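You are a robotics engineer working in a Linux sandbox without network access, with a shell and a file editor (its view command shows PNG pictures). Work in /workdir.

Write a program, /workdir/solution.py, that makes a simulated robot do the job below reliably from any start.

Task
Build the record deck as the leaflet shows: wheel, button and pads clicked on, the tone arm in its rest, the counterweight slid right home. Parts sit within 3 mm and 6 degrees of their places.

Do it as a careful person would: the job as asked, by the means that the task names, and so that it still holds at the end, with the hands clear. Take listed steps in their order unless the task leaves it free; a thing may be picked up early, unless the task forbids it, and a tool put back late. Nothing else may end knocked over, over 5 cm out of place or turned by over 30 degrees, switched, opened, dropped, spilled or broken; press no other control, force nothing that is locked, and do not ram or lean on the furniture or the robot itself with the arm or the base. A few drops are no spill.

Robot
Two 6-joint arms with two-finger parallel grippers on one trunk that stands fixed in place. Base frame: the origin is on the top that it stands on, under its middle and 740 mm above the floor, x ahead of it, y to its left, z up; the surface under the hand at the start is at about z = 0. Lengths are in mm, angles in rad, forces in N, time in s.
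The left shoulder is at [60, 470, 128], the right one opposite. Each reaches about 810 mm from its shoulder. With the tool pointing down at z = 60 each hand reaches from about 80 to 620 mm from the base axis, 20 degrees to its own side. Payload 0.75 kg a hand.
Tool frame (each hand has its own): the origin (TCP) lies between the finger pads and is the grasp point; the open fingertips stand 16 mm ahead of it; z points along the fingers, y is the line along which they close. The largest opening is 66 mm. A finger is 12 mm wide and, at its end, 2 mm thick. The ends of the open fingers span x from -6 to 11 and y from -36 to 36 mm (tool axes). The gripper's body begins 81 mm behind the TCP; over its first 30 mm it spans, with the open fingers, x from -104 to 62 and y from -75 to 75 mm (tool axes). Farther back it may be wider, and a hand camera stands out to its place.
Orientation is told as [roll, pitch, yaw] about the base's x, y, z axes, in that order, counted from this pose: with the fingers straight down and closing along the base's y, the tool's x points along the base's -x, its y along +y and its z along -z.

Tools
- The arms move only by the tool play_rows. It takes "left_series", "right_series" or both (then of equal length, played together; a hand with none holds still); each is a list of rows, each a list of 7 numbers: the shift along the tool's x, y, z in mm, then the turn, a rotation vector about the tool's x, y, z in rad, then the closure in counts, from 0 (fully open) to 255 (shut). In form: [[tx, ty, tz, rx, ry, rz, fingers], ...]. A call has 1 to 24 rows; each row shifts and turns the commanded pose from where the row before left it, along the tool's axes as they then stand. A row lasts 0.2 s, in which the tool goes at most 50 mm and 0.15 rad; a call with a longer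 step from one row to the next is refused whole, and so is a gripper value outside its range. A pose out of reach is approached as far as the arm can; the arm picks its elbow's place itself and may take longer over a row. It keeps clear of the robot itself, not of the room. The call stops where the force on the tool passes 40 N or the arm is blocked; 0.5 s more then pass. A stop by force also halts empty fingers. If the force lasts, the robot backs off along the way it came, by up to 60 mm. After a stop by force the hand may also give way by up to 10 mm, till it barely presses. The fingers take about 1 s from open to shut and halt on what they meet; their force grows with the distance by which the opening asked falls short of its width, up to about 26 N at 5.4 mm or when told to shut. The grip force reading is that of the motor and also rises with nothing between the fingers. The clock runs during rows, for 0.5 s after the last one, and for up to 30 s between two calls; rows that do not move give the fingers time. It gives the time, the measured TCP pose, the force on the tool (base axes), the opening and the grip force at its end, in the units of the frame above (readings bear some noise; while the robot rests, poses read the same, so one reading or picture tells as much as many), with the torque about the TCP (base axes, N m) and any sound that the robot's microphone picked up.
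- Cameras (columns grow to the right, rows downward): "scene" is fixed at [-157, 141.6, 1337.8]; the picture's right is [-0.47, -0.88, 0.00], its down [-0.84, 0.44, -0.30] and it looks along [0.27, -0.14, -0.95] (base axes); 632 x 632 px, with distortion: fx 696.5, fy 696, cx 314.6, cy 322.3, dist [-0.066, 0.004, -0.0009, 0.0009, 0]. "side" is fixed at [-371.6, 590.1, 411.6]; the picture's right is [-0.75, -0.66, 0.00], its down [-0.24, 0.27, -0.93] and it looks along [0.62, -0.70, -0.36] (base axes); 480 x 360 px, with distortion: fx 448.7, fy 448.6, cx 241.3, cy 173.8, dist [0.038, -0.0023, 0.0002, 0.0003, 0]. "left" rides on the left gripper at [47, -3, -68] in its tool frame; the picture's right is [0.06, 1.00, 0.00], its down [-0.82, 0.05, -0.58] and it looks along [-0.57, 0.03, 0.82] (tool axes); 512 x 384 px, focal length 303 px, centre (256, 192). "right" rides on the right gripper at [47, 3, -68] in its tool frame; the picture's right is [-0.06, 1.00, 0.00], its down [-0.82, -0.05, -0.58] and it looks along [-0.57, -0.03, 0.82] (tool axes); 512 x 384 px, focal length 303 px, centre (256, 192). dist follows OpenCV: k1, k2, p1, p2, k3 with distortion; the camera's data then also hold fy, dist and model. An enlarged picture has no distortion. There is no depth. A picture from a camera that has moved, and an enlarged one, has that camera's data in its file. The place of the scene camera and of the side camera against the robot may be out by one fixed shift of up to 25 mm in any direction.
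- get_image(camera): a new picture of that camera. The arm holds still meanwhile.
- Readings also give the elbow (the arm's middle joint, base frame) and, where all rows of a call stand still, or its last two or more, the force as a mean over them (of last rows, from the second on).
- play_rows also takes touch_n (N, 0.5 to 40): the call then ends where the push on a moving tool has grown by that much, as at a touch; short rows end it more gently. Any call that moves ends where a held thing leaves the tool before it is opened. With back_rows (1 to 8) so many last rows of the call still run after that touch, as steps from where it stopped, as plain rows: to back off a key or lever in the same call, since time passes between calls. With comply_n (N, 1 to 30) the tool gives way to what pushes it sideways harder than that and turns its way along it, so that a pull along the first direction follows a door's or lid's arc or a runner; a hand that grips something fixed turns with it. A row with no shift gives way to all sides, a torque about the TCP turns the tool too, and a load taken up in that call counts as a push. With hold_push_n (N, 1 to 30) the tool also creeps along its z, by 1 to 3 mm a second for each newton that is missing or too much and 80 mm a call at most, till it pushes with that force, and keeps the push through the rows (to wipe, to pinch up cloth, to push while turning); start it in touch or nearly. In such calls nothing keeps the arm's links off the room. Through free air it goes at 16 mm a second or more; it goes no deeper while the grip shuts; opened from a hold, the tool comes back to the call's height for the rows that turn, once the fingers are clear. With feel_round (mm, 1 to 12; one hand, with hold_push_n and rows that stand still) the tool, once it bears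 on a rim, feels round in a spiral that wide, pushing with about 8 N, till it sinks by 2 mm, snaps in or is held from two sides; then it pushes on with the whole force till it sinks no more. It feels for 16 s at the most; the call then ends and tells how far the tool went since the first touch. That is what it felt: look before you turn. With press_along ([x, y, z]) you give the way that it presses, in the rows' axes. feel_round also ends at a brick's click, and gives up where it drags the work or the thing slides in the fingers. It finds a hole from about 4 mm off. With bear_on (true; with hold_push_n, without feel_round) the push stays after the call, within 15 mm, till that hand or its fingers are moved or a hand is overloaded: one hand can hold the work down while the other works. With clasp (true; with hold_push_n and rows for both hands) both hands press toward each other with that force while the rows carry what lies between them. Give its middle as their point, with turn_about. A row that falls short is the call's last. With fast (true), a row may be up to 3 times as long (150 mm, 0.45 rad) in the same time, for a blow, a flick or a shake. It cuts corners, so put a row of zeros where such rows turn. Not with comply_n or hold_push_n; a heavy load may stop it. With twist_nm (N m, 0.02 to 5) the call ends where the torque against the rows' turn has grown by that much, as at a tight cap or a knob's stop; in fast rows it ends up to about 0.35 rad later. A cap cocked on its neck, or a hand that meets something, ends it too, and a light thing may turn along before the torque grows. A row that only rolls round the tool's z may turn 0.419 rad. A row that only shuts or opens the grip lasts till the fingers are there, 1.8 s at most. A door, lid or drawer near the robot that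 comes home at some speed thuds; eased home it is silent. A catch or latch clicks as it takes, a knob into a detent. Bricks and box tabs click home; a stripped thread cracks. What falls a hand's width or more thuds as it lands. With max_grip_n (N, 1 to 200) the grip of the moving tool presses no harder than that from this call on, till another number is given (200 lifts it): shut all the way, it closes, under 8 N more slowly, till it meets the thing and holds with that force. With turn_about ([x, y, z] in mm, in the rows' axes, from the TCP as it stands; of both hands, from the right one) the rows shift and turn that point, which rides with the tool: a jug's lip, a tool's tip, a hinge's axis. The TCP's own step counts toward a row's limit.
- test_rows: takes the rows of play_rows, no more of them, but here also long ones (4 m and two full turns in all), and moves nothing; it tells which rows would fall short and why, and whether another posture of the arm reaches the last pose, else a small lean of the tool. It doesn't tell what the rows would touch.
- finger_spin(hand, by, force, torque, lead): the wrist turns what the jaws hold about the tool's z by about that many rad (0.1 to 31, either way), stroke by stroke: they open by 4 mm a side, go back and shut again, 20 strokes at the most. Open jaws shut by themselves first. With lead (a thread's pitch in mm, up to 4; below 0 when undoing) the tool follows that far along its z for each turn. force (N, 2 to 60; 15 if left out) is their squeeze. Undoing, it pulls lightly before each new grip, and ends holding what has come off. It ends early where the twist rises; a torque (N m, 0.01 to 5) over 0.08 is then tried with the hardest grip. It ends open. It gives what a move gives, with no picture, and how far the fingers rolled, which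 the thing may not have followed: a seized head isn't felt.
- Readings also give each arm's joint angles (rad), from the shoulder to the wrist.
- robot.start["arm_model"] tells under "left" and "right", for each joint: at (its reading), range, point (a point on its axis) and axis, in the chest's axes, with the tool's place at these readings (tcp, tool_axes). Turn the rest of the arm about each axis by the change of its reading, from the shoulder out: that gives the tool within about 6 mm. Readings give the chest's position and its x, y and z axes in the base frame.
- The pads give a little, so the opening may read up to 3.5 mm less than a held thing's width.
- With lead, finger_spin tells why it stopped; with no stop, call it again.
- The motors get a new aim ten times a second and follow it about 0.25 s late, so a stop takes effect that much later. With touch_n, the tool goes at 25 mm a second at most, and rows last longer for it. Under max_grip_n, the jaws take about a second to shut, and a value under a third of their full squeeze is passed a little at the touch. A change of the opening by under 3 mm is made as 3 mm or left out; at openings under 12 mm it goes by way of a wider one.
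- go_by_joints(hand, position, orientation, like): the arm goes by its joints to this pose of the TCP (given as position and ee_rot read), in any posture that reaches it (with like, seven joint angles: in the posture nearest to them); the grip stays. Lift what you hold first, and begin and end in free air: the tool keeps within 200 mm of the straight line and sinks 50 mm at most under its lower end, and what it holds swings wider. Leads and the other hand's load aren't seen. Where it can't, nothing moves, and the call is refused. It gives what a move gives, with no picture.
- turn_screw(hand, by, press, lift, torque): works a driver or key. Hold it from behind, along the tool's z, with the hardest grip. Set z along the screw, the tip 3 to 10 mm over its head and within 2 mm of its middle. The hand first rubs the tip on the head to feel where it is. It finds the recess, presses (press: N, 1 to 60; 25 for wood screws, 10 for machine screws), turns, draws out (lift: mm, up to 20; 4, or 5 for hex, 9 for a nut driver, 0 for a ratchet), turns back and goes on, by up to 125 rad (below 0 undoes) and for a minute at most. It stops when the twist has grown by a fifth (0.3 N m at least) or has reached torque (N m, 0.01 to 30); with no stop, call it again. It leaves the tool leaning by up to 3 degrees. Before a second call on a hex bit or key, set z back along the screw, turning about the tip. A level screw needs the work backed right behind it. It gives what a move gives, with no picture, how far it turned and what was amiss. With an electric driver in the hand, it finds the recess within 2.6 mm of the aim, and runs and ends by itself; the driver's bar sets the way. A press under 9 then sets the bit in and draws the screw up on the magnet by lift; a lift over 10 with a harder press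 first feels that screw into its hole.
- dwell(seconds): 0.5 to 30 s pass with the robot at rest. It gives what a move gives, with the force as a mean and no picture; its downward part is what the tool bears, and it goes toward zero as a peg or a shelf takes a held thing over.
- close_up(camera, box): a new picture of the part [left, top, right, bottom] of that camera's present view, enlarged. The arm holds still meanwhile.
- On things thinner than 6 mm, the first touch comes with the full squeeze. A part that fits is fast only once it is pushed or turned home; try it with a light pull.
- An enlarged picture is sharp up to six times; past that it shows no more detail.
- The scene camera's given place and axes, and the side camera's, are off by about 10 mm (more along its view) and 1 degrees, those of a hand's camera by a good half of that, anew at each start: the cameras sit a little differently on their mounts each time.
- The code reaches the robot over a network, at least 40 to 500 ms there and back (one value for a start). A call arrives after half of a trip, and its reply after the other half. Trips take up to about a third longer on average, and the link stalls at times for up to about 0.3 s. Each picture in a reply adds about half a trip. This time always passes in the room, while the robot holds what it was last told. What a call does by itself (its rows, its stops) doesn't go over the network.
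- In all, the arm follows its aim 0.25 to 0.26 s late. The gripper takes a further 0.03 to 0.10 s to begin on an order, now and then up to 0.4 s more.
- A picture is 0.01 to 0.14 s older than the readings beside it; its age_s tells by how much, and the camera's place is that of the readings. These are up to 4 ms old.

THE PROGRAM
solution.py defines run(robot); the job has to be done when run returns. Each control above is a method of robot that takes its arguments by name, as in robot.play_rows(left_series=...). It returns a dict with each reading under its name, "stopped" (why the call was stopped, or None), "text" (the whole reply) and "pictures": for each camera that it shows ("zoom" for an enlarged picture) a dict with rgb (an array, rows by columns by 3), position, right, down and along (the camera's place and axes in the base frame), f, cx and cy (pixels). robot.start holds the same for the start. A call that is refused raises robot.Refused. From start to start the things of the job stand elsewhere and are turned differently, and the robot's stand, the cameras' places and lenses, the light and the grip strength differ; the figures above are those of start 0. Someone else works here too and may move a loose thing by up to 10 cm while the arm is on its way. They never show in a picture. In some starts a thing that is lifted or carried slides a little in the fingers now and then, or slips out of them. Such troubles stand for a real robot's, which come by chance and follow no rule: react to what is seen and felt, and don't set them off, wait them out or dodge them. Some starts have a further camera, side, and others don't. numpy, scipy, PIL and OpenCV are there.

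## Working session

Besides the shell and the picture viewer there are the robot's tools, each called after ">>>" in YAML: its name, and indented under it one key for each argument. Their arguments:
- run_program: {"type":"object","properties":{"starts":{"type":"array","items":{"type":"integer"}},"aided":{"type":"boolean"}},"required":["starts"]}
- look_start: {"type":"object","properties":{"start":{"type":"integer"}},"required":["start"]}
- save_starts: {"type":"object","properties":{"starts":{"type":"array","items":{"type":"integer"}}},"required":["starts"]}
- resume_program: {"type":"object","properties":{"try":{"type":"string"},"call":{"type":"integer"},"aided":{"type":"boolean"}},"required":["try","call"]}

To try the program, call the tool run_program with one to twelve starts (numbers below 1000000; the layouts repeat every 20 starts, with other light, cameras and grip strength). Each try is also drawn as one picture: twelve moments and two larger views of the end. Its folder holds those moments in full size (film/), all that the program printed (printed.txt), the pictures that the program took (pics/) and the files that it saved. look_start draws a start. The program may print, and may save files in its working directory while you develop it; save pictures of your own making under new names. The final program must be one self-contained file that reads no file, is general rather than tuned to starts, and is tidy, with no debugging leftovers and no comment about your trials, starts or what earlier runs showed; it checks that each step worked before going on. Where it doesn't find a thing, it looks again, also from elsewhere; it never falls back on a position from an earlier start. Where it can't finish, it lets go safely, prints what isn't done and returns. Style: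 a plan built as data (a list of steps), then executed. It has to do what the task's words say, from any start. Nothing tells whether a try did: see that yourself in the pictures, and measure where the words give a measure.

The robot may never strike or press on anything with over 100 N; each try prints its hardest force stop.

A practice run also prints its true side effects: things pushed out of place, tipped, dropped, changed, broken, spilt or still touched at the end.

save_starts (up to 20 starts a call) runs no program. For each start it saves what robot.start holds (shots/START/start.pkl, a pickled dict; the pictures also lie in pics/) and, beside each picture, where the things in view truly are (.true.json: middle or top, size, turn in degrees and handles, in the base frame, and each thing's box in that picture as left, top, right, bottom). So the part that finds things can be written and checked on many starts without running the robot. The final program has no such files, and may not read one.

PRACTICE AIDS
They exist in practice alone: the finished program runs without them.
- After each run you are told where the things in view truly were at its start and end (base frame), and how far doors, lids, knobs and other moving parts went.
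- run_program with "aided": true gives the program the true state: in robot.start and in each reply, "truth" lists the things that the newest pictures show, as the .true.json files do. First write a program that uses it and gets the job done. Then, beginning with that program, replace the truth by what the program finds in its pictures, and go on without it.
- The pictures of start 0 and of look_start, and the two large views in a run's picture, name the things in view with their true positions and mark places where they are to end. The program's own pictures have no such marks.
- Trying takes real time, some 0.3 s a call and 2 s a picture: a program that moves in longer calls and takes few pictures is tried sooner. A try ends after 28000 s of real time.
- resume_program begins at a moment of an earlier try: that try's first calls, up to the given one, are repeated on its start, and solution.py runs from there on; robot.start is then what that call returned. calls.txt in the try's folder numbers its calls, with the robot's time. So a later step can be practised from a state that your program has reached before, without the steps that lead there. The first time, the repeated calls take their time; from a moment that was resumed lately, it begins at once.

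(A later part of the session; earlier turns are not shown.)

```bash
cd /workdir; cat src/30_views.py src/40_kinematics.py
```

```text
# ---------------------------------------------------------------- pictures and edge fitting

class View:
    """One undistorted picture with the pose of its camera (x right, y down, z along)."""

    def __init__(self, picture, camera=None):
        self.rgb = np.asarray(picture["rgb"], np.float32)
        self.f, self.centre = float(picture["f"]), np.array([picture["cx"], picture["cy"]]) - 0.5
        axes = Rotation.from_matrix(np.c_[picture["right"], picture["down"], picture["along"]]).as_matrix()
        self.told = pose(picture["position"], axes)
        self.camera = self.told if camera is None else camera
        self.size = np.array(self.rgb.shape[1::-1])
        self.covered = np.zeros(self.rgb.shape[:2], np.uint8)
        self.blurs = {}

    @property
    def eye(self):
        return self.camera[:3, 3]

    def pixels(self, points):
        p = apply(inv(self.camera), points)
        return self.centre + self.f * p[..., :2] / np.maximum(p[..., 2:], 1.0)

    def on_level(self, pixels, z):
        """Where the rays through some pixels meet the level z."""
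        flat = (np.asarray(pixels, float) - self.centre) / self.f
        rays = np.concatenate([flat, np.ones_like(flat[..., :1])], axis=-1) @ self.camera[:3, :3].T
        return self.eye + rays * (z - self.eye[2]) / rays[..., 2:]

    def shows(self, pixels, margin=2):
        inside = ((pixels > margin) & (pixels < self.size - 1 - margin)).all(axis=-1)
        at = np.clip(np.round(pixels), 0, self.size - 1).astype(int)
        return inside & (self.covered[at[..., 1], at[..., 0]] == 0)

    def cover(self, shape, T):
        """Marks the part of the picture that a shape (with a little margin) fills."""
        for solid in shape.solids:
            for corners in solid.pieces():
                hull = cv2.convexHull(np.round(np.clip(self.pixels(apply(T, corners)), -9999, 9999)).astype(np.int32))
                cv2.fillConvexPoly(self.covered, hull, 1)
                cv2.polylines(self.covered, [hull], True, 1, max(1, round(self.f / 50)))

    def box_round(self, pixels):
        """A box for an enlarged picture that holds these pixels."""
        low, high = np.clip(pixels.min(axis=0), 0, self.size), np.clip(pixels.max(axis=0), 0, self.size)
        size = self.size * np.clip(((high - low) / self.size).max(), 1 / 6, 1)
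        corner = np.clip((low + high - size) / 2, 0, self.size - size)
        return [int(round(v)) for v in (*corner, *(corner + size))]

    def colours(self, pixels, blur=0.8):
        if blur not in self.blurs:
            self.blurs[blur] = cv2.GaussianBlur(self.rgb, (0, 0), blur)
        grid = np.asarray(pixels, np.float32).reshape(len(pixels), -1, 2)
        found = cv2.remap(self.blurs[blur], grid, None, cv2.INTER_LINEAR, borderMode=cv2.BORDER_REPLICATE)
        return found.reshape(*np.shape(pixels)[:-1], 3)

    def trace(self, points, tangents):
        """Pixels and unit normals of edge points, and which of them the picture shows."""
        pixels = self.pixels(points)
        along = self.pixels(points + 0.05 * tangents) - pixels
        scale = 0.05 * self.f / np.linalg.norm(points - self.eye, axis=1)
        keep = self.shows(pixels) & (np.linalg.norm(along, axis=1) > 0.2 * scale)
        return pixels, unit(along)[:, ::-1] * (1, -1), keep

    def slopes(self, pixels, normals, reach):
        """Offsets along each normal, and the edge strength (0 to 1) at each of them."""
        pitch = max(0.5, reach / 16)
        blur = 0.8 if pitch < 1 else 1.5 if pitch < 2 else 3.0
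        offsets = np.arange(-round(reach / pitch) - 2, round(reach / pitch) + 3) * pitch
        line = pixels[:, None] + offsets[:, None] * normals[:, None]
        side = normals[:, None, ::-1] * (2 * blur, -2 * blur)
        colour = sum(self.colours(line + k * side, blur) for k in (-1, 0, 1)) / 3
        slope = np.linalg.norm(colour[:, 2:] - colour[:, :-2], axis=2) * blur / (2 * pitch)
        slope *= self.shows(line[:, 1:-1], 1)
        return offsets[1:-1], slope


def edge_peaks(view, pixels, normals, reach):
    """The places (sub-pixel) and strengths of the edges that cross each normal."""
    offsets, slope = view.slopes(pixels, normals, reach)
    left, mid, right = slope[:, :-2], slope[:, 1:-1], slope[:, 2:]
    peak = (mid >= left) & (mid > right) & (left > 0) & (right > 0)
    shift = 0.5 * (left - right) / np.minimum(left - 2 * mid + right, -1e-6)
    places = offsets[1:-1] + np.where(peak, shift, 0) * (offsets[1] - offsets[0])
    strength = np.maximum(mid - 1.0, 0)
    return places, np.where(peak, strength / (strength + 6.0), 0)


def edge_rows(view, points, normals, about):
    """How the pixels of points move along their normals under a step about a point."""
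    p = apply(inv(view.camera), points)
    pull = np.c_[normals, -(normals * p[:, :2]).sum(axis=1) / p[:, 2]] * view.f / p[:, 2:]
    pull = pull @ view.camera[:3, :3].T
    return np.c_[pull, np.cross(points - about, pull)]


def seen_edges(shape, T, view, step, hidden=None):
    points, tangents = shape.outline(apply(inv(T), view.eye), step)
    points, tangents = apply(T, points), tangents @ T[:3, :3].T
    pixels, normals, keep = view.trace(points, tangents)
    if hidden is not None and keep.any():
        keep[keep] = ~hidden(points[keep], view.eye)
    return points[keep], pixels[keep], normals[keep]


def fit(shape, T, views, slack, reach, step=1.0, hidden=None, about=None):
    """Moves a shape from pose T onto the edges in some views.

    slack is the 6 x 6 covariance of the step (shift, turn about the point `about`), and
    reach is how far off, in mm, the edges may lie at first. Gives the pose, the mean edge
    support (0 to 1), and the information matrix that the edges gave.
    """
    start, stiffness = T, np.linalg.inv(slack)
    centre = apply(inv(T), T[:3, 3] if about is None else about)
    support, information = 0.0, np.zeros((6, 6))
    finest = min(norm(T[:3, 3] - v.eye) / v.f for v in views)
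    rounds = max(2, int(math.log(max(reach / (2.5 * finest), 1)) / math.log(1.7)) + 3)
    for level in range(rounds):
        about, measured = apply(T, centre), []
        for view in views:
            points, pixels, normals = seen_edges(shape, T, view, step, hidden)
            if len(points) < 6:
                continue
            width = max(2.5, reach / 1.7 ** level * view.f / np.median(np.linalg.norm(points - view.eye, axis=1)))
            measured.append((edge_rows(view, points, normals, about), width,
                             *edge_peaks(view, pixels, normals, 1.5 * width)))
        if not measured:
            return start, 0.0, np.zeros((6, 6))
        drift = np.r_[about - apply(start, centre), turn_of(T[:3, :3] @ start[:3, :3].T)]
        move = np.zeros(6)
        for spread in (0.6, 0.5, 0.4, 0.33):
            information, gain, scores = np.zeros((6, 6)), np.zeros(6), []
            for rows, width, places, strength in measured:
                sigma = spread * width
                weight = strength * np.exp(-0.5 * ((places - (rows @ move)[:, None]) / sigma) ** 2)
                scores.append(weight.max(axis=1))
                total = weight.sum(axis=1)
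                target = (weight * places).sum(axis=1) / (total + 1e-9)
                trust = scores[-1] / (scores[-1] + 0.25) / (4 * sigma ** 2)
                information += rows.T @ (rows * trust[:, None])
                gain += rows.T @ (trust * target)
            move = np.linalg.solve(information + stiffness, gain - stiffness @ drift)
        T, support = nudged(T, move, about), float(np.concatenate(scores).mean())
    return T, support, information


def spread(shift, tilt, spin=None, axis=Z, rise=None):
    """A covariance for a step: shift in mm (rise: along the axis), tilt and spin about the axis in rad."""
    along = np.outer(axis, axis)
    across = np.eye(3) - along
    C = np.zeros((6, 6))
    C[:3, :3] = shift ** 2 * across + (shift if rise is None else rise) ** 2 * along
    C[3:, 3:] = tilt ** 2 * across + (tilt if spin is None else spin) ** 2 * along
    return C


class EdgeMap:
    """Edge strength by direction, in a picture shrunk to some pixels per mm."""

    BINS = 12

    def __init__(self, view, shrink):
        self.view, self.shrink = view, min(1.0, shrink)
        size = np.round(view.size * self.shrink).astype(int)
        self.factor = size / view.size
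        small = cv2.GaussianBlur(cv2.resize(view.rgb, size, interpolation=cv2.INTER_AREA), (0, 0), 0.7)
        gx, gy = (cv2.Scharr(small, cv2.CV_32F, *d) / 32 for d in ((1, 0), (0, 1)))
        xx, yy, xy = (gx * gx).sum(axis=2), (gy * gy).sum(axis=2), (gx * gy).sum(axis=2)
        slope, direction = np.sqrt(xx + yy), 0.5 * np.arctan2(2 * xy, xx - yy)
        slope = np.maximum(slope - np.maximum(1.0, 0.6 * cv2.blur(slope, (7, 7))), 0)
        strength = slope / (slope + 3.0)
        covered = cv2.resize(view.covered, size, interpolation=cv2.INTER_NEAREST) > 0
        self.maps = []
        for k in range(self.BINS):
            fitting = (strength * np.cos(direction - k * math.pi / self.BINS) ** 8).astype(np.float32)
            fitting = cv2.GaussianBlur(cv2.dilate(fitting, np.ones((2, 2))), (0, 0), 0.7)
            fitting[covered] = 0.15
            self.maps.append(fitting)

    def best_shifts(self, pixels, normals, reach, count=1):
        """The picture shifts within reach (pixels) that lay these edges best on the picture's."""
        r = max(1, int(reach * self.shrink))
        height, width = self.maps[0].shape
        total = np.zeros((2 * r + 1, 2 * r + 1), np.float32)
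        bins = np.round(np.arctan2(normals[:, 1], normals[:, 0]) / math.pi * self.BINS).astype(int) % self.BINS
        for (x, y), k in zip(np.round((pixels + 0.5) * self.factor).astype(int), bins):
            x0, x1, y0, y1 = max(0, x - r), min(width, x + r + 1), max(0, y - r), min(height, y + r + 1)
            if x0 < x1 and y0 < y1:
                total[y0 - y + r:y1 - y + r, x0 - x + r:x1 - x + r] += self.maps[k][y0:y1, x0:x1]
        found = []
        for _ in range(count):
            y, x = np.unravel_index(total.argmax(), total.shape)
            found.append((float(total[y, x]) / max(1, len(pixels)), np.array([x - r, y - r]) / self.factor))
            total[max(0, y - 4):y + 5, max(0, x - 4):x + 5] = 0
        return found


def slide(shape, T, view, reach, step=1.5, hidden=None):
    """Pose T, shifted across the view by up to reach mm to where the shape's edges match best."""
    points, pixels, normals = seen_edges(shape, T, view, step, hidden)
    if len(points) < 6:
        return T
    scale = view.f / float(np.median(apply(inv(view.camera), points)[:, 2]))
    _, shift = EdgeMap(view, 1.5 / step / scale).best_shifts(pixels, normals, reach * scale)[0]
    return shifted(T, view.camera[:3, :2] @ shift / scale)
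# ---------------------------------------------------------------- the arms' kinematics

SHOULDER = {"left": np.array([60.0, 470, 128]), "right": np.array([60.0, -470, 128])}
JOINT_AXES = (Z, Y, Y, Z, Y, Z)
LINKS = np.array([[0, 0, 0], [59.5, 0, 300], [0, 0, 200], [0, 0, 100], [0, 0, 105], [0, 0, 94.9]])
JOINT_RANGE = np.array([[-175, 175], [-104, 70], [2, 178], [-175, 175], [-105, 126], [-175, 175]]) * DEG
TOOL_DOWN = np.diag([-1.0, 1.0, -1.0])
LINK_WEIGHTS = np.array([0, 0.8, 0.33, 0.4, 0.12, 0.55]) * 9.81e-3
LINK_MIDDLES = np.array([0, 0.7, 0.5, 0.5, 0.5, -0.3])
SAG = np.array([0, 0.21, 0.11, 0.95, 0.47, 0]) * DEG
FRICTION = np.array([0.17, 0.55, 0.48, 0.17, 0.27, 0.22]) * DEG
FRICTION_UNDER_LOAD = np.array([0, 0.09, 0, 0, 0, 0]) * DEG


def chain(hand, q):
    """The six joints' places and axes, and the tool's pose."""
    p, R, places, axes = SHOULDER[hand], np.eye(3), [], []
    for angle, axis, link in zip(q, JOINT_AXES, LINKS):
        places.append(p)
        axes.append(R @ axis)
        R = R @ turn(axis * angle)
        p = p + R @ link
    return np.array(places), np.array(axes), pose(p, R)


def jacobian(hand, q):
    places, axes, T = chain(hand, q)
    return np.c_[np.cross(axes, T[:3, 3] - places), axes].T


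def postures(hand, T):
    """The elbow-up joint angles (two wrist flips) that put the tool at T; none if out of reach."""
    wrist = T[:3, 3] - T[:3, 2] * LINKS[4:, 2].sum() - SHOULDER[hand]
    upper, fore, bend = norm(LINKS[1]), LINKS[2:4, 2].sum(), math.atan2(LINKS[1, 0], LINKS[1, 2])
    cosine = (wrist @ wrist - upper ** 2 - fore ** 2) / (2 * upper * fore)
    if abs(cosine) > 0.995:
        return []
    elbow = math.acos(cosine)
    waist = math.atan2(wrist[1], wrist[0])
    shoulder = (math.atan2(math.hypot(wrist[0], wrist[1]), wrist[2]) - bend
                - math.atan2(fore * math.sin(elbow), upper + fore * cosine))
    M = (turn(Z * waist) @ turn(Y * (shoulder + elbow + bend))).T @ T[:3, :3]
    roll, pitch = math.atan2(M[1, 2], M[0, 2]), math.acos(float(np.clip(M[2, 2], -1, 1)))
    spin = math.atan2(M[2, 1], -M[2, 0])
    return [np.array([waist, shoulder, elbow + bend, wrap(roll + flip), math.cos(flip) * pitch, wrap(spin + flip)])
            for flip in (0, math.pi)]


def joint_room(q):
    """The least distance of any joint from its end."""
    return float(np.minimum(q - JOINT_RANGE[:, 0], JOINT_RANGE[:, 1] - q).min())


def told_pose(reply, hand):
    return pose(reply[hand + "_position"], Rotation.from_euler("xyz", reply[hand + "_ee_rot"]).as_matrix() @ TOOL_DOWN)


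def joint_signs(hand):
    return np.array([-1, 1, 1, -1, 1, -1]) if hand == "left" else np.ones(6)


def told_joints(reply, hand):
    return np.delete(np.array(reply[hand + "_joint angles"], float), 2) * joint_signs(hand)


def joints_at(hand, T, near):
    """The joint angles for T that lie nearest to some others (those themselves if T is out of reach)."""
    return min(postures(hand, T) or [near], key=lambda q: norm(q - near))


def slack_band(hand, q):
    """The middle and the half width of the band in which a joint's aim can lie without moving it."""
    places, axes, T = chain(hand, q)
    middles = places + (np.vstack([places[1:], T[:3, 3]]) - places) * LINK_MIDDLES[:, None]
    levers = np.array([LINK_WEIGHTS[j:] @ (middles[j:] - places[j]) for j in range(6)])
    torques = axes[:, 1] * levers[:, 0] - axes[:, 0] * levers[:, 1]
    return -SAG * torques, FRICTION + FRICTION_UNDER_LOAD * abs(torques)
```

```bash
cd /workdir; cat src/50_parts.py src/55_bench.py
```

```text
# ---------------------------------------------------------------- the kit and the gripper

def turned(*sections, start=0.0, low=0.0, high=0.0, **more):
    """A stack of cylinders, each given as (radius, top z), with chamfers at its low and high end."""
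    profile = []
    for radius, top in sections:
        profile += [(radius, start), (radius, top)]
        start = top
    if low:
        r, z = profile[0]
        profile[:1] = [(r - low, z), (r, z + low)]
    if high:
        r, z = profile[-1]
        profile[-1:] = [(r, z - high), (r - high, z)]
    return Lathe(profile, **more)


def ring(radius, x, y):
    return Lathe([(radius, 0)] * 2, place=pose((x, y, 0)))


BEARING_AT, PILLAR_AT, REST_AT = (0, 35), (45, -95), (-35, -95)
WHEEL_AT, BUTTON_AT = (71.6, 106.7), (-79.15, -56)
DECK_HEIGHT = 38.0
THIRDS = [pose(rotation=turn(Z * k * 120 * DEG)) for k in range(3)]

PLINTH = Shape(block((-100, -135, -22), (100, 135, 0), paint="walnut"),
               ring(8.5, *BEARING_AT), ring(6.1, *PILLAR_AT), ring(5.14, *REST_AT),
               *[turned((9, 2.6), (3, 14), high=1.2, place=pose((*at, 0))) for at in (WHEEL_AT, BUTTON_AT)])
BEARING = Shape(turned((7.9, 22), (12, 31), low=0.8, rims=[(5.35, 31), (4.2, 29.8), (4.2, 0)], bore=4.1, paint="brass"))
SPINDLE = Shape(turned((4, 31), (10, 39), (3.5, 73), low=0.8, high=1.7, paint="steel"))
WHEEL = Shape(turned((7, 16), rims=[(3.2, 0)], paint="brass"), turned((11.5, 30), start=16, high=0.8, paint="black"))
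BUTTON = Shape(turned((13, 17), high=1.5, rims=[(3.2, 0)], paint="cream"))
PLATTER = Shape(turned((88, 13.8), rims=[(76.7, 0), (76.7, 13.8)], bore=76.65, paint="steel"),
                turned((17, 14), rims=[(3.6, 14)], bore=3.55, paint="steel"),
                *[block((14, -7.5, 0), (77.5, 7.5, 13.8), place=third, paint="steel") for third in THIRDS],
                *[turned((3, 21), start=13.8, high=1, place=third @ pose((56, 0, 0))) for third in THIRDS])
PAD = Shape(turned((11, 12), high=1.5, rims=[(3.2, 0)], paint="red"))
REST = Shape(turned((5, 21), (8, 56), low=0.8, paint="grey"), block((-4, -8.5, 56), (4, 8.5, 63.6), paint="grey"),
             block((-4, -8.5, 63.6), (4, -5, 72), paint="grey"), block((-4, 5, 63.6), (4, 8.5, 72), paint="grey"))
PILLAR = Shape(turned((5.9, 22), (12, 28), (9, 60), low=1, paint="black"), turned((3, 72), start=60, high=1.5))
TONE_ARM = Shape(turned((11, 20), high=1.5, paint="steel"),
                 turned((4, 34), start=9, place=pose((0, 0, 8), swing(Z, X)), paint="steel"),
                 turned((3.5, 116), start=9, place=pose((0, 0, 8), swing(Z, -X)), paint="steel"),
                 block((-142, -7.8, 8), (-114.2, 7.8, 12), paint="black"), block((-140, -5, -3), (-122, 5, 8)))
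WEIGHT = Shape(turned((11.4, 12), rims=[(5.2, 0), (4.2, 1), (5.2, 12), (4.2, 11)], bore=4.1, paint="brass"))

BOARD = block((-140, -110, 0), (140, 110, 8), paint="pine")
LEFT_BOARD = Shape(BOARD, turned((15, 20), start=8, place=pose((40, 0, 0))))
RIGHT_BOARD = Shape(BOARD, *[turned((r, top), start=8, rims=[(r - 5.3, top)], place=pose((x, 75, 0)))
                             for x, r, top in ((-100, 14, 18), (-35, 10, 24), (30, 12, 22), (95, 11, 22))],
                    turned((8, 22), start=8, place=pose((60, -65, 0))), block((-25, -75, 8), (-15, -55, 26)),
                    *[block((-25, y, 26), (-15, y + 5, 33)) for y in (-75, -60)],
                    *[block((63, y - 2, 8), (87, y + 2, 11)) for y in (17, -7)])


class FingerEnd(Prism):
    """The last stretch of a finger, whose upper border is no edge."""

    def outline(self, eye, step):
        points, tangents = super().outline(eye, step)
        real = points[:, 2] > self.corners[0, 2] + 0.1
        return points[real], tangents[real]


def finger_pair(kind, opening, upper, lower):
    """Two mirrored prisms between sections given as (z, inner x from, to, inner y, outer x from, to, outer y)."""
    return [kind([(x, side * (opening / 2 + y), z) for z, x0, x1, inner, u0, u1, outer in (upper, lower)
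                  for x, y in ((x0, inner), (u0, outer), (x1, inner), (u1, outer))]) for side in (-1, 1)]


FINGER_TIP = (14.8, -1.5, 8.9, 0, -1.5, 8.9, 0.5)
FINGER_WAIST = (-8, -10.5, 16, 2.6, -9, 13.6, 10.3)
FINGER_ROOT = (-52, -29, 30, 6, -25, 26, 28)


def finger_ends(opening):
    return Shape(*finger_pair(FingerEnd, opening, FINGER_WAIST, FINGER_TIP))


def fingers(opening):
    return Shape(*finger_pair(Prism, opening, FINGER_WAIST, FINGER_TIP),
                 *finger_pair(Prism, opening, FINGER_ROOT, FINGER_WAIST))


PALM = Shape(block((-29, -75, -100), (29, 75, -56)), block((-104, -22, -138), (-25, 22, -92)),
             block((25, -12, -93), (65, 12, -68)), block((-28, -35, -215), (28, 35, -100)))
# ---------------------------------------------------------------- what stands on the bench

class Thing:
    def __init__(self, name, shape, T):
        self.name, self.shape, self.T = name, shape, T

    @property
    def corners(self):
        return apply(self.T, self.shape.corners)


def hidden_by(things):
    """A test of which points these things hide from an eye."""
    def hidden(points, eye):
        found = np.zeros(len(points), bool)
        rays = unit(eye - points)
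        for thing in things:
            corners = thing.corners
            middle, radius = corners.mean(axis=0), norm(np.ptp(corners, axis=0)) / 2
            ahead = ((middle - points) * rays).sum(axis=1)
            near = (np.linalg.norm(np.cross(middle - points, rays), axis=1) < radius) & (ahead > -radius) & ~found
            if near.any():
                starts = points + rays * np.maximum(ahead - radius, 0)[:, None]
                found[near] = thing.shape.hides(apply(inv(thing.T), starts[near]), apply(inv(thing.T), eye))
        return found
    return hidden


class Relief:
    """How high things stand over each square millimetre of the table, widened by some margins."""

    CORNER, SIZE = np.array([-150, -750]), np.array([950, 1500])
    MARGINS = (2, 4, 7, 11, 18)

    def __init__(self, things):
        pieces = [apply(t.T, corners) for t in things for solid in t.shape.solids for corners in solid.pieces()]
        height = np.zeros(self.SIZE[::-1], np.uint8)
        for corners in sorted(pieces, key=lambda c: c[:, 2].max()):
            hull = cv2.convexHull(np.round(corners[:, :2] - self.CORNER).astype(np.int32))
            cv2.fillConvexPoly(height, hull, int(np.clip(round(corners[:, 2].max()), 0, 255)))
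        self.maps = {m: cv2.dilate(height, cv2.getStructuringElement(cv2.MORPH_ELLIPSE, (2 * m + 1, 2 * m + 1)))
                     for m in self.MARGINS}

    def under(self, points, margin):
        x, y = np.clip(np.round(points[:, :2] - self.CORNER).astype(int), 0, self.SIZE - 1).T
        height = self.maps[margin][y, x]
        return np.where(height == 255, 700.0, height)

    def gap(self, points, margin):
        """The least height of some points over what lies within a margin of them."""
        return float((points[:, 2] - self.under(points, margin)).min())

    def room(self, points, gap=1.0):
        """The widest margin that the points keep."""
        kept = 0
        for margin in self.MARGINS:
            if self.gap(points, margin) < gap:
                break
            kept = margin
        return kept


@functools.lru_cache(None)
def gripper_points(opening):
    ends, roots = fingers(opening).solids[:2], fingers(opening).solids[2:]
    palm = [points + 3 * normals for points, normals in (solid.skin(12) for solid in PALM.solids)]
    return np.vstack([s.skin(3.5)[0] for s in ends] + [s.skin(9)[0] for s in roots] + palm)


def link_points(hand, q):
    """Points round the forearm and the wrist."""
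    places = chain(hand, q)[0]
    line = np.vstack([np.linspace(places[2], places[4], 12), np.linspace(places[4], places[5], 5)[:2]])
    return (line[:, None] + 36 * np.array([X, -X, Y, -Y, -Z])).reshape(-1, 3)
```

```bash
cd /workdir; cat src/60_hand.py
```

```text
# ---------------------------------------------------------------- one arm with its gripper and camera

# What an arm's readings don't tell: six joint offsets, a step of the camera's mount, a step of the arm's base.
FLAW_SPREAD = np.r_[np.array([0.5, 0.4, 0.4, 2, 2, 2]) * DEG, 5, 5, 5, np.full(3, 0.6 * DEG),
                    5, 4, 1.5, np.array([0.3, 0.4, 0.1]) * DEG]
FULL_OPENING = 66.0
SHAKE = 1.3


def closure_for(opening):
    return int(np.clip(round(255 * (1 - opening / FULL_OPENING)), 0, 255))


class Hand:
    """Poses are true ones, in the base frame, unless they are called told (as the motors read them)."""

    def __init__(self, robot, name):
        self.robot, self.name = robot, name
        self.flaws = np.zeros(len(FLAW_SPREAD))
        self.note(robot.start)
        self.told_mount = inv(self.told) @ View(robot.start["pictures"][name]).told
        self.aim, self.closure, self.trim = self.told, 0, np.zeros(6)
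        self.load, self.load_pose = None, None

    def note(self, reply):
        self.reply = reply
        self.told = told_pose(reply, self.name)
        self.q = joints_at(self.name, self.told, told_joints(reply, self.name))
        self.opening = reply[self.name + "_gripper_width"]
        return reply

    def tool_at(self, q, flaws=None):
        flaws = self.flaws if flaws is None else flaws
        return nudged(chain(self.name, q + flaws[:6])[2], flaws[12:], SHOULDER[self.name])

    def mount(self, flaws=None):
        return self.told_mount @ nudged(np.eye(4), (self.flaws if flaws is None else flaws)[6:12])

    @property
    def tool(self):
        return self.tool_at(self.q)

    def postures(self, T):
        """The joint readings at which the tool truly is at T."""
        base = nudged(np.eye(4), self.flaws[12:], SHOULDER[self.name])
        return [q - self.flaws[:6] for q in postures(self.name, inv(base) @ T)]

    def joints_for(self, T, near):
        return min(self.postures(T) or [near], key=lambda q: norm(q - near))

    def posture(self, T, near=None):
        """A sound posture for T (if given, close to another), or None."""
        sound = [q for q in self.postures(T) if joint_room(q) > 4 * DEG and abs(q[4]) > 10 * DEG and q[2] > 24 * DEG
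                 and (near is None or (abs(q - near).max() < 50 * DEG and q[4] * near[4] > 0))]
        return min(sound, key=lambda q: abs(q[3]) + 0.4 * abs(q[5]), default=None)

    def body(self, opening=None):
        """Points on the gripper and on what it holds, in the tool's frame."""
        points = gripper_points(round(self.opening if opening is None else opening))
        return points if self.load is None else np.vstack([points, apply(self.load_pose, self.load.shape.corners)])

    def raised(self, q, level):
        """A posture like q in which the hand is above a level, drawn in if the arm would be too short."""
        T = self.tool_at(q)
        rise = level - apply(T, self.body())[:, 2].min()
        inward = unit((SHOULDER[self.name] - chain(self.name, q)[0][4]) * (1, 1, 0))
        for draw in (0, 0.2, -0.2, 0.4, 0.7, -0.5, 1.0):
            higher = q if rise < 1 else self.posture(shifted(T, rise * (Z + draw * inward)), q)
            if higher is not None:
                return higher
        return None

    def is_clear(self, start, end, relief, margin, gap):
        """Whether the joints' straight way between two postures keeps clear of things."""
        body = self.body()
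        return all(relief.gap(np.vstack([apply(self.tool_at(q), body), link_points(self.name, q)]), margin) > gap
                   for q in np.linspace(start, end, 2 + int(abs(end - start).max() / (2 * DEG))))

    def transit(self, goal, relief):
        """Goes to a posture: straight up, over everything by the joints, and straight down."""
        for level in (0, 70, 100, 130, 170, 220, 290):
            up, over = self.raised(self.q, level), self.raised(goal, level)
            if (up is not None and over is not None and self.is_clear(up, over, relief, 18, 22)
                    and self.is_clear(self.q, up, relief, 2, -4) and self.is_clear(over, goal, relief, 2, 0)):
                if up is not self.q:
                    self.move((self.tool_at(up), 120))
                self.travel(over)
                if over is not goal:
                    self.move((self.tool_at(goal), 100))
                return True
        return False

    def travel(self, q):
        """Goes by the joints to these readings."""
        middle, half = slack_band(self.name, q)
        ahead = q + middle + half * np.clip((q - self.q) / FRICTION, -1, 1)
        aim = chain(self.name, ahead)[2]
        self.note(self.robot.go_by_joints(
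            hand=self.name, position=aim[:3, 3].tolist(),
            orientation=Rotation.from_matrix(aim[:3, :3] @ TOOL_DOWN).as_euler("xyz").tolist(),
            like=np.insert(ahead * joint_signs(self.name), 2, 0).tolist()))
        self.aim = self.told if self.reply["stopped"] else aim

    def play(self, aims, **options):
        """Plays rows through some aims for the joints; gives why they stopped early, or None."""
        rows, ends = [], [self.aim]
        for aim in aims:
            way = difference(chain(self.name, aim)[2], ends[-1])
            start, count = ends[-1], 1 + int(max(norm(way[:3]) / 48, norm(way[3:]) / 0.14))
            for k in range(count):
                step = inv(ends[-1]) @ nudged(start, way * (k + 1) / count)
                shift, spin = step[:3, 3].round(1), turn_of(step).round(4)
                rows.append([*shift.tolist(), *spin.tolist(), self.closure])
                ends.append(ends[-1] @ pose(shift, turn(spin)))
        for first in range(0, len(rows), 24):
            reply = self.note(self.robot.play_rows(**{self.name + "_series": rows[first:first + 24]}, **options))
            self.aim = ends[min(first + 24, len(rows))]
            if reply["stopped"]:
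                self.aim = self.told
                return reply["stopped"]
        return None

    def move(self, *legs, loose=False, **options):
        """Goes straight from pose to pose; each leg is (pose, speed in mm a second).

        Each joint is led by what its friction will hold back; in a loose move, the light joints
        are shaken instead, so that they give way to the least push.
        """
        start, path = self.tool, [self.q]
        for end, speed in legs:
            way = difference(end, start)
            count = 1 + int(max(norm(way[:3]) / (0.2 * speed), norm(way[3:]) / 0.12))
            for k in range(count):
                path.append(self.joints_for(nudged(start, way * (k + 1) / count), path[-1]))
            start = end
        aims = []
        for k in [*range(1, len(path)), len(path) - 1]:
            middle, half = slack_band(self.name, path[k])
            ways = np.clip((path[min(k + 1, len(path) - 1)] - path[max(k - 2, 0)]) / (0.25 * FRICTION), -1, 1)
            if loose:
                ways[self.light_joints] = SHAKE * (-1) ** len(aims)
            aims.append(path[k] + middle + self.trim + half * ways)
        return self.play(aims + [path[-1] + middle + self.trim], **options)

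    @property
    def light_joints(self):
        """The two joints that best make small sideways corrections."""
        return [3 if abs(math.sin(self.q[4])) > 0.45 else 0, 4]

    def levers(self, point):
        """How a point that rides with the tool moves with each joint."""
        J = jacobian(self.name, self.q)
        return J[:3] + np.cross(J[3:].T, point - self.tool[:3, 3]).T

    def ease(self, change, rows=6, shake=SHAKE):
        """Changes the posture by a little while the light joints are shaken free of their friction."""
        middle, half = slack_band(self.name, self.q)
        change = change * min(1.0, 3 * DEG / (abs(change).max() + 1e-9))
        ways, rest = np.sign(change), self.q + middle + self.trim
        aims = []
        for k in range(rows):
            ways[self.light_joints] = shake * (-1) ** k
            aims.append(rest + change * min(1, (k + 1) / (rows - 3)) + half * ways)
        return self.play(aims + [rest + change])

    def set_opening(self, opening, **options):
        self.closure = closure_for(opening)
        self.play([self.q + slack_band(self.name, self.q)[0] + self.trim], **options)

    def view_of(self, picture):
        view = View(picture)
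        view.q = joints_at(self.name, view.told @ inv(self.told_mount), self.q)
        view.tool = self.tool_at(view.q)
        view.camera = view.tool @ self.mount()
        view.cover(fingers(self.opening), view.tool)
        return view

    def look(self, points=None):
        """The camera's whole picture, or an enlarged one of the part that holds some points."""
        if points is None:
            return self.view_of(self.robot.get_image(camera=self.name)["pictures"][self.name])
        whole = View(self.robot.start["pictures"][self.name], self.tool @ self.mount())
        box = whole.box_round(whole.pixels(points))
        return self.view_of(self.robot.close_up(camera=self.name, box=box)["pictures"]["zoom"])


class Calibration:
    """Finds both arms' flaws and the plinth's place from pictures of the plinth and of the fingers."""

    def __init__(self, hands, plinth):
        self.hands, self.guess, self.plinth = list(hands), plinth, plinth
        self.sightings = []

    def add(self, hand, view, T, information, floor, of_fingers=False):
        """Notes that a view shows the plinth (or the fingers) at T, with a covariance floor."""
        covariance = np.linalg.inv(information + 1e-6 * np.eye(6)) + floor
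        whitening = np.linalg.cholesky(np.linalg.inv(covariance)).T
        self.sightings.append((hand, view.q, view.camera, T, whitening, of_fingers))

    def unpack(self, x):
        flaws = dict(zip(self.hands, x[3:].reshape(len(self.hands), -1) * FLAW_SPREAD))
        return flaws, nudged(self.guess, np.r_[30 * x[:2], 0, 0, 0, 2 * DEG * x[2]])

    def misfits(self, x):
        flaws, plinth = self.unpack(x)
        found = []
        for hand, q, camera, T, whitening, of_fingers in self.sightings:
            seen = inv(hand.mount(flaws[hand]))
            if not of_fingers:
                seen = seen @ inv(hand.tool_at(q, flaws[hand])) @ plinth
            found.append(whitening @ difference(camera @ seen, T))
        return np.array(found)

    def solve(self):
        x = np.zeros(3 + len(self.hands) * len(FLAW_SPREAD))
        for tolerance in (1e6, 300, 30, 12):
            misfits = self.misfits(x)
            trust = np.repeat(1 / (1 + (misfits ** 2).sum(axis=1) / tolerance), 6)
            J = np.array([(self.misfits(x + 1e-4 * e) - misfits).ravel() / 1e-4 for e in np.eye(len(x))]).T
            x -= np.linalg.solve(J.T @ (J * trust[:, None]) + np.eye(len(x)), J.T @ (trust * misfits.ravel()) + x)
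        flaws, self.plinth = self.unpack(x)
        for hand in self.hands:
            hand.flaws = flaws[hand]
        return np.linalg.norm(self.misfits(x), axis=1)
```

```bash
cd /workdir; cat src/70_grasps.py src/75_plan.py
```

```text
# ---------------------------------------------------------------- how the parts can be held

PAD_MIDDLE, PAD_END = 3.0, 14.8
LEANS = [sign * angle * DEG for angle in (0, 12, 24, 34, 42, 50, 60, 75, 90, 105, 120, 130, 138, 146, 160, 180)
         for sign in ((1, -1) if 0 < angle < 180 else (1,))]
ANY_TURN = [pose(rotation=turn(Z * k * 15 * DEG)) for k in range(24)]
HALF_TURNS = ANY_TURN[::12]
STEEPEST = 58 * DEG
HOVER = 55.0
ROOM_COST = {18: 0.0, 11: 0.2, 7: 0.6, 4: 1.6, 2: 4.5}

Grasp = collections.namedtuple("Grasp", "tool width cost")
Hold = collections.namedtuple("Hold", "cost part q opening short")


class Kind:
    """A kind of part. Its grips are (width, from z, to z[, place]) of the lines along which the pads may touch it,
    its turns are those that leave it the same, and its rests are the tilts at which it lies on a level top."""

    def __init__(self, shape, grips, rests, turns=ANY_TURN, two_ended=False):
        self.shape, self.grips, self.turns, self.two_ended = shape, grips, turns, two_ended
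        self.rests = [self.resting(tilt * DEG) for tilt in rests]
        self.is_round = turns is ANY_TURN
        self.middle = (shape.corners.min(axis=0) + shape.corners.max(axis=0)) / 2 * (Z if self.is_round else 1)

    def resting(self, tilt):
        T = pose(rotation=turn(Y * tilt))
        corners = apply(T, self.shape.corners)
        return shifted(T, -np.r_[corners[:, :2].mean(axis=0), corners[:, 2].min()])

    def aliases(self, T):
        """The poses that leave the part as it is at T; the first has its y axis level."""
        if self.is_round and abs(T[2, 2]) < 0.995:
            level = unit(np.cross(Z, T[:3, 2]))
            T = pose(T[:3, 3], np.c_[np.cross(level, T[:3, 2]), level, T[:3, 2]])
        ends = [T, T @ pose(2 * self.middle, turn(Y * math.pi))] if self.two_ended else [T]
        return [end @ spin for end in ends for spin in self.turns]

    def grasps(self):
        """Poses of the tool in the part's frame, the firmest first."""
        found = {}
        for width, low, high, *place in self.grips:
            place = place[0] if place else np.eye(4)
            line = np.outer(np.arange(low + 0.25, high, 0.5), Z)
            skin = np.vstack([solid.skin(2)[0] for solid in fingers(width + 1).solids[:2]])
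            for lean, bite, level in itertools.product(LEANS, (3.5, 6, 9, 14), np.linspace(low, high, 7)[1:-1]):
                tool = pose(level * Z, turn(Y * lean) @ TOOL_DOWN) @ pose((-PAD_MIDDLE, 0, bite - PAD_END))
                x, _, z = apply(inv(tool), line).T
                held = 0.5 * ((abs(x - PAD_MIDDLE) < 5.5) & (z > -8) & (z < PAD_END - 1)).sum()
                tool = place @ tool
                key = (round(lean, 2), *np.round(tool[:3, 3] / 2.5), *np.round(tool[:3, 1]))
                if held >= 5 and key not in found and self.shape.depth(apply(tool, skin)).max() < 0:
                    found[key] = Grasp(tool, width, 36 / min(held, 18) + 2 / bite)
        return sorted(found.values(), key=lambda grasp: grasp.cost)


KINDS = {
    "bearing": Kind(BEARING, [(24, 22, 31), (15.8, 1, 21)], (0, 79.5, 180)),
    "spindle": Kind(SPINDLE, [(7, 41, 71), (20, 31, 39)], (90,)),
    "wheel": Kind(WHEEL, [(23, 16, 29.5)], (0, 90, 180)),
    "button": Kind(BUTTON, [(26, 0, 15.5)], (0, 90, 180)),
    "platter": Kind(PLATTER, [(15, 0, 13.8, pose((27, 0, 0)) @ half) for half in HALF_TURNS], (0,), THIRDS),
    "pad": Kind(PAD, [(22, 0, 10.5)], (0, 90, 180)),
    "rest": Kind(REST, [(17, 56, 72)], (90,), HALF_TURNS),
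    "pillar": Kind(PILLAR, [(18, 30, 60)], (95.4,)),
    "tone arm": Kind(TONE_ARM, [(22, 0, 18.5, half) for half in HALF_TURNS], (0,), [np.eye(4)]),
    "weight": Kind(WEIGHT, [(22.8, 0, 12)], (0, 90), two_ended=True),
}


def strain(q):
    """A cost for working in a posture that is nearly stretched, nearly singular or near a joint's end."""
    elbow, wrist, room = q[2] / DEG, abs(q[4]) / DEG, joint_room(q) / DEG
    return max(0, 65 - elbow) ** 2 / 150 + max(0, 30 - wrist) / 8 + max(0, 14 - room) / 4


def best_hold(hand, grasp, poses, relief, way_out=None, leeway=0):
    """The cheapest way for a hand to hold a part at one of some poses, or None.

    Without a way out, the hand is to take the part. Else it brings the part from that direction,
    and may let go of it as far as leeway short of its place.
    """
    best = None
    for part in poses:
        tool = part @ grasp.tool
        lean = angle_between(tool[:3, 2], -Z)
        q = hand.posture(tool) if lean < STEEPEST else None
        if q is None:
            continue
        cost = strain(q) + (lean / (35 * DEG)) ** 2 + 0.1 * abs(q[3]) + 0.05 * abs(q[5])
        if best and cost >= best.cost:
            continue
        back = -HOVER * tool[:3, 2]
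        ends = [hand.posture(shifted(tool, way), q) for way in (back, 40 * (Z if way_out is None else way_out))]
        if any(end is None for end in ends) or relief.gap(link_points(hand.name, q), 18) < 10:
            continue
        cost += 0.3 * sum(strain(end) for end in ends)
        if way_out is None:
            choices = [(grasp.width + extra, 0, price) for extra, price in ((18, 0), (12, 0.4), (8, 1.5))]
        else:
            choices = [(grasp.width + 9, short, 0.25 * short) for short in range(0, int(leeway) + 1, 2)]
        for opening, short, price in choices:
            if best and cost + price >= best.cost:
                break
            points = apply(tool, gripper_points(round(opening))) + (short * way_out if short else 0)
            room = relief.room(points, 1.5)
            if room:
                ways = [0.2 * back, 0.5 * back, back] + ([] if way_out is None else [12 * way_out, 30 * way_out])
                room = min(room, relief.room(np.vstack([points + way for way in ways]), 1.5))
            if room and (not best or cost + price + ROOM_COST[room] < best.cost):
                best = Hold(cost + price + ROOM_COST[room], part, q, opening, short)
    return best


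Carry = collections.namedtuple("Carry", "cost hand grasp take leave")


def best_carry(hands, kind, T, goals, relief, way_out=Z, leeway=0):
    """The cheapest way to take a part from pose T to one of some goals in one grasp, or None."""
    best, starts = None, kind.aliases(T)
    for grasp, hand in itertools.product(kind.grasps, hands):
        if best and grasp.cost >= best.cost:
            break
        take = best_hold(hand, grasp, starts, relief)
        if take is None or (best and grasp.cost + take.cost >= best.cost):
            continue
        leave = best_hold(hand, grasp, goals, relief, way_out, leeway)
        if leave and (not best or grasp.cost + take.cost + leave.cost < best.cost):
            best = Carry(grasp.cost + take.cost + leave.cost, hand, grasp, take, leave)
    return best
# ---------------------------------------------------------------- the leaflet's steps

# A part goes onto another, to a seat in that one's frame, by sliding a depth along the seat's z axis.
Step = collections.namedtuple("Step", "part onto seat depth clicks", defaults=[False])

PLAN = [
    Step("bearing", "plinth", pose((*BEARING_AT, -22)), 22),
    Step("spindle", "bearing", pose(), 31),
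    Step("wheel", "plinth", pose((*WHEEL_AT, 2.6)), 11.4, clicks=True),
    Step("button", "plinth", pose((*BUTTON_AT, 2.6)), 11.4, clicks=True),
    Step("platter", "spindle", pose((0, 0, 39)), 34),
    Step("pad 1", "platter", THIRDS[0] @ pose((56, 0, 13.8)), 7.2, clicks=True),
    Step("pad 2", "platter", THIRDS[2] @ pose((56, 0, 13.8)), 7.2, clicks=True),
    Step("pad 3", "platter", THIRDS[1] @ pose((56, 0, 13.8)), 7.2, clicks=True),
    Step("rest", "plinth", pose((*REST_AT, -21)), 21),
    Step("pillar", "plinth", pose((*PILLAR_AT, -22)), 22),
    Step("tone arm", "pillar", pose((0, 0, 60)), 12),
    Step("weight", "tone arm", pose((11, 0, 8), swing(Z, X)), 23),
]


def kind_of(name):
    return KINDS[name.rstrip(" 123")]
```

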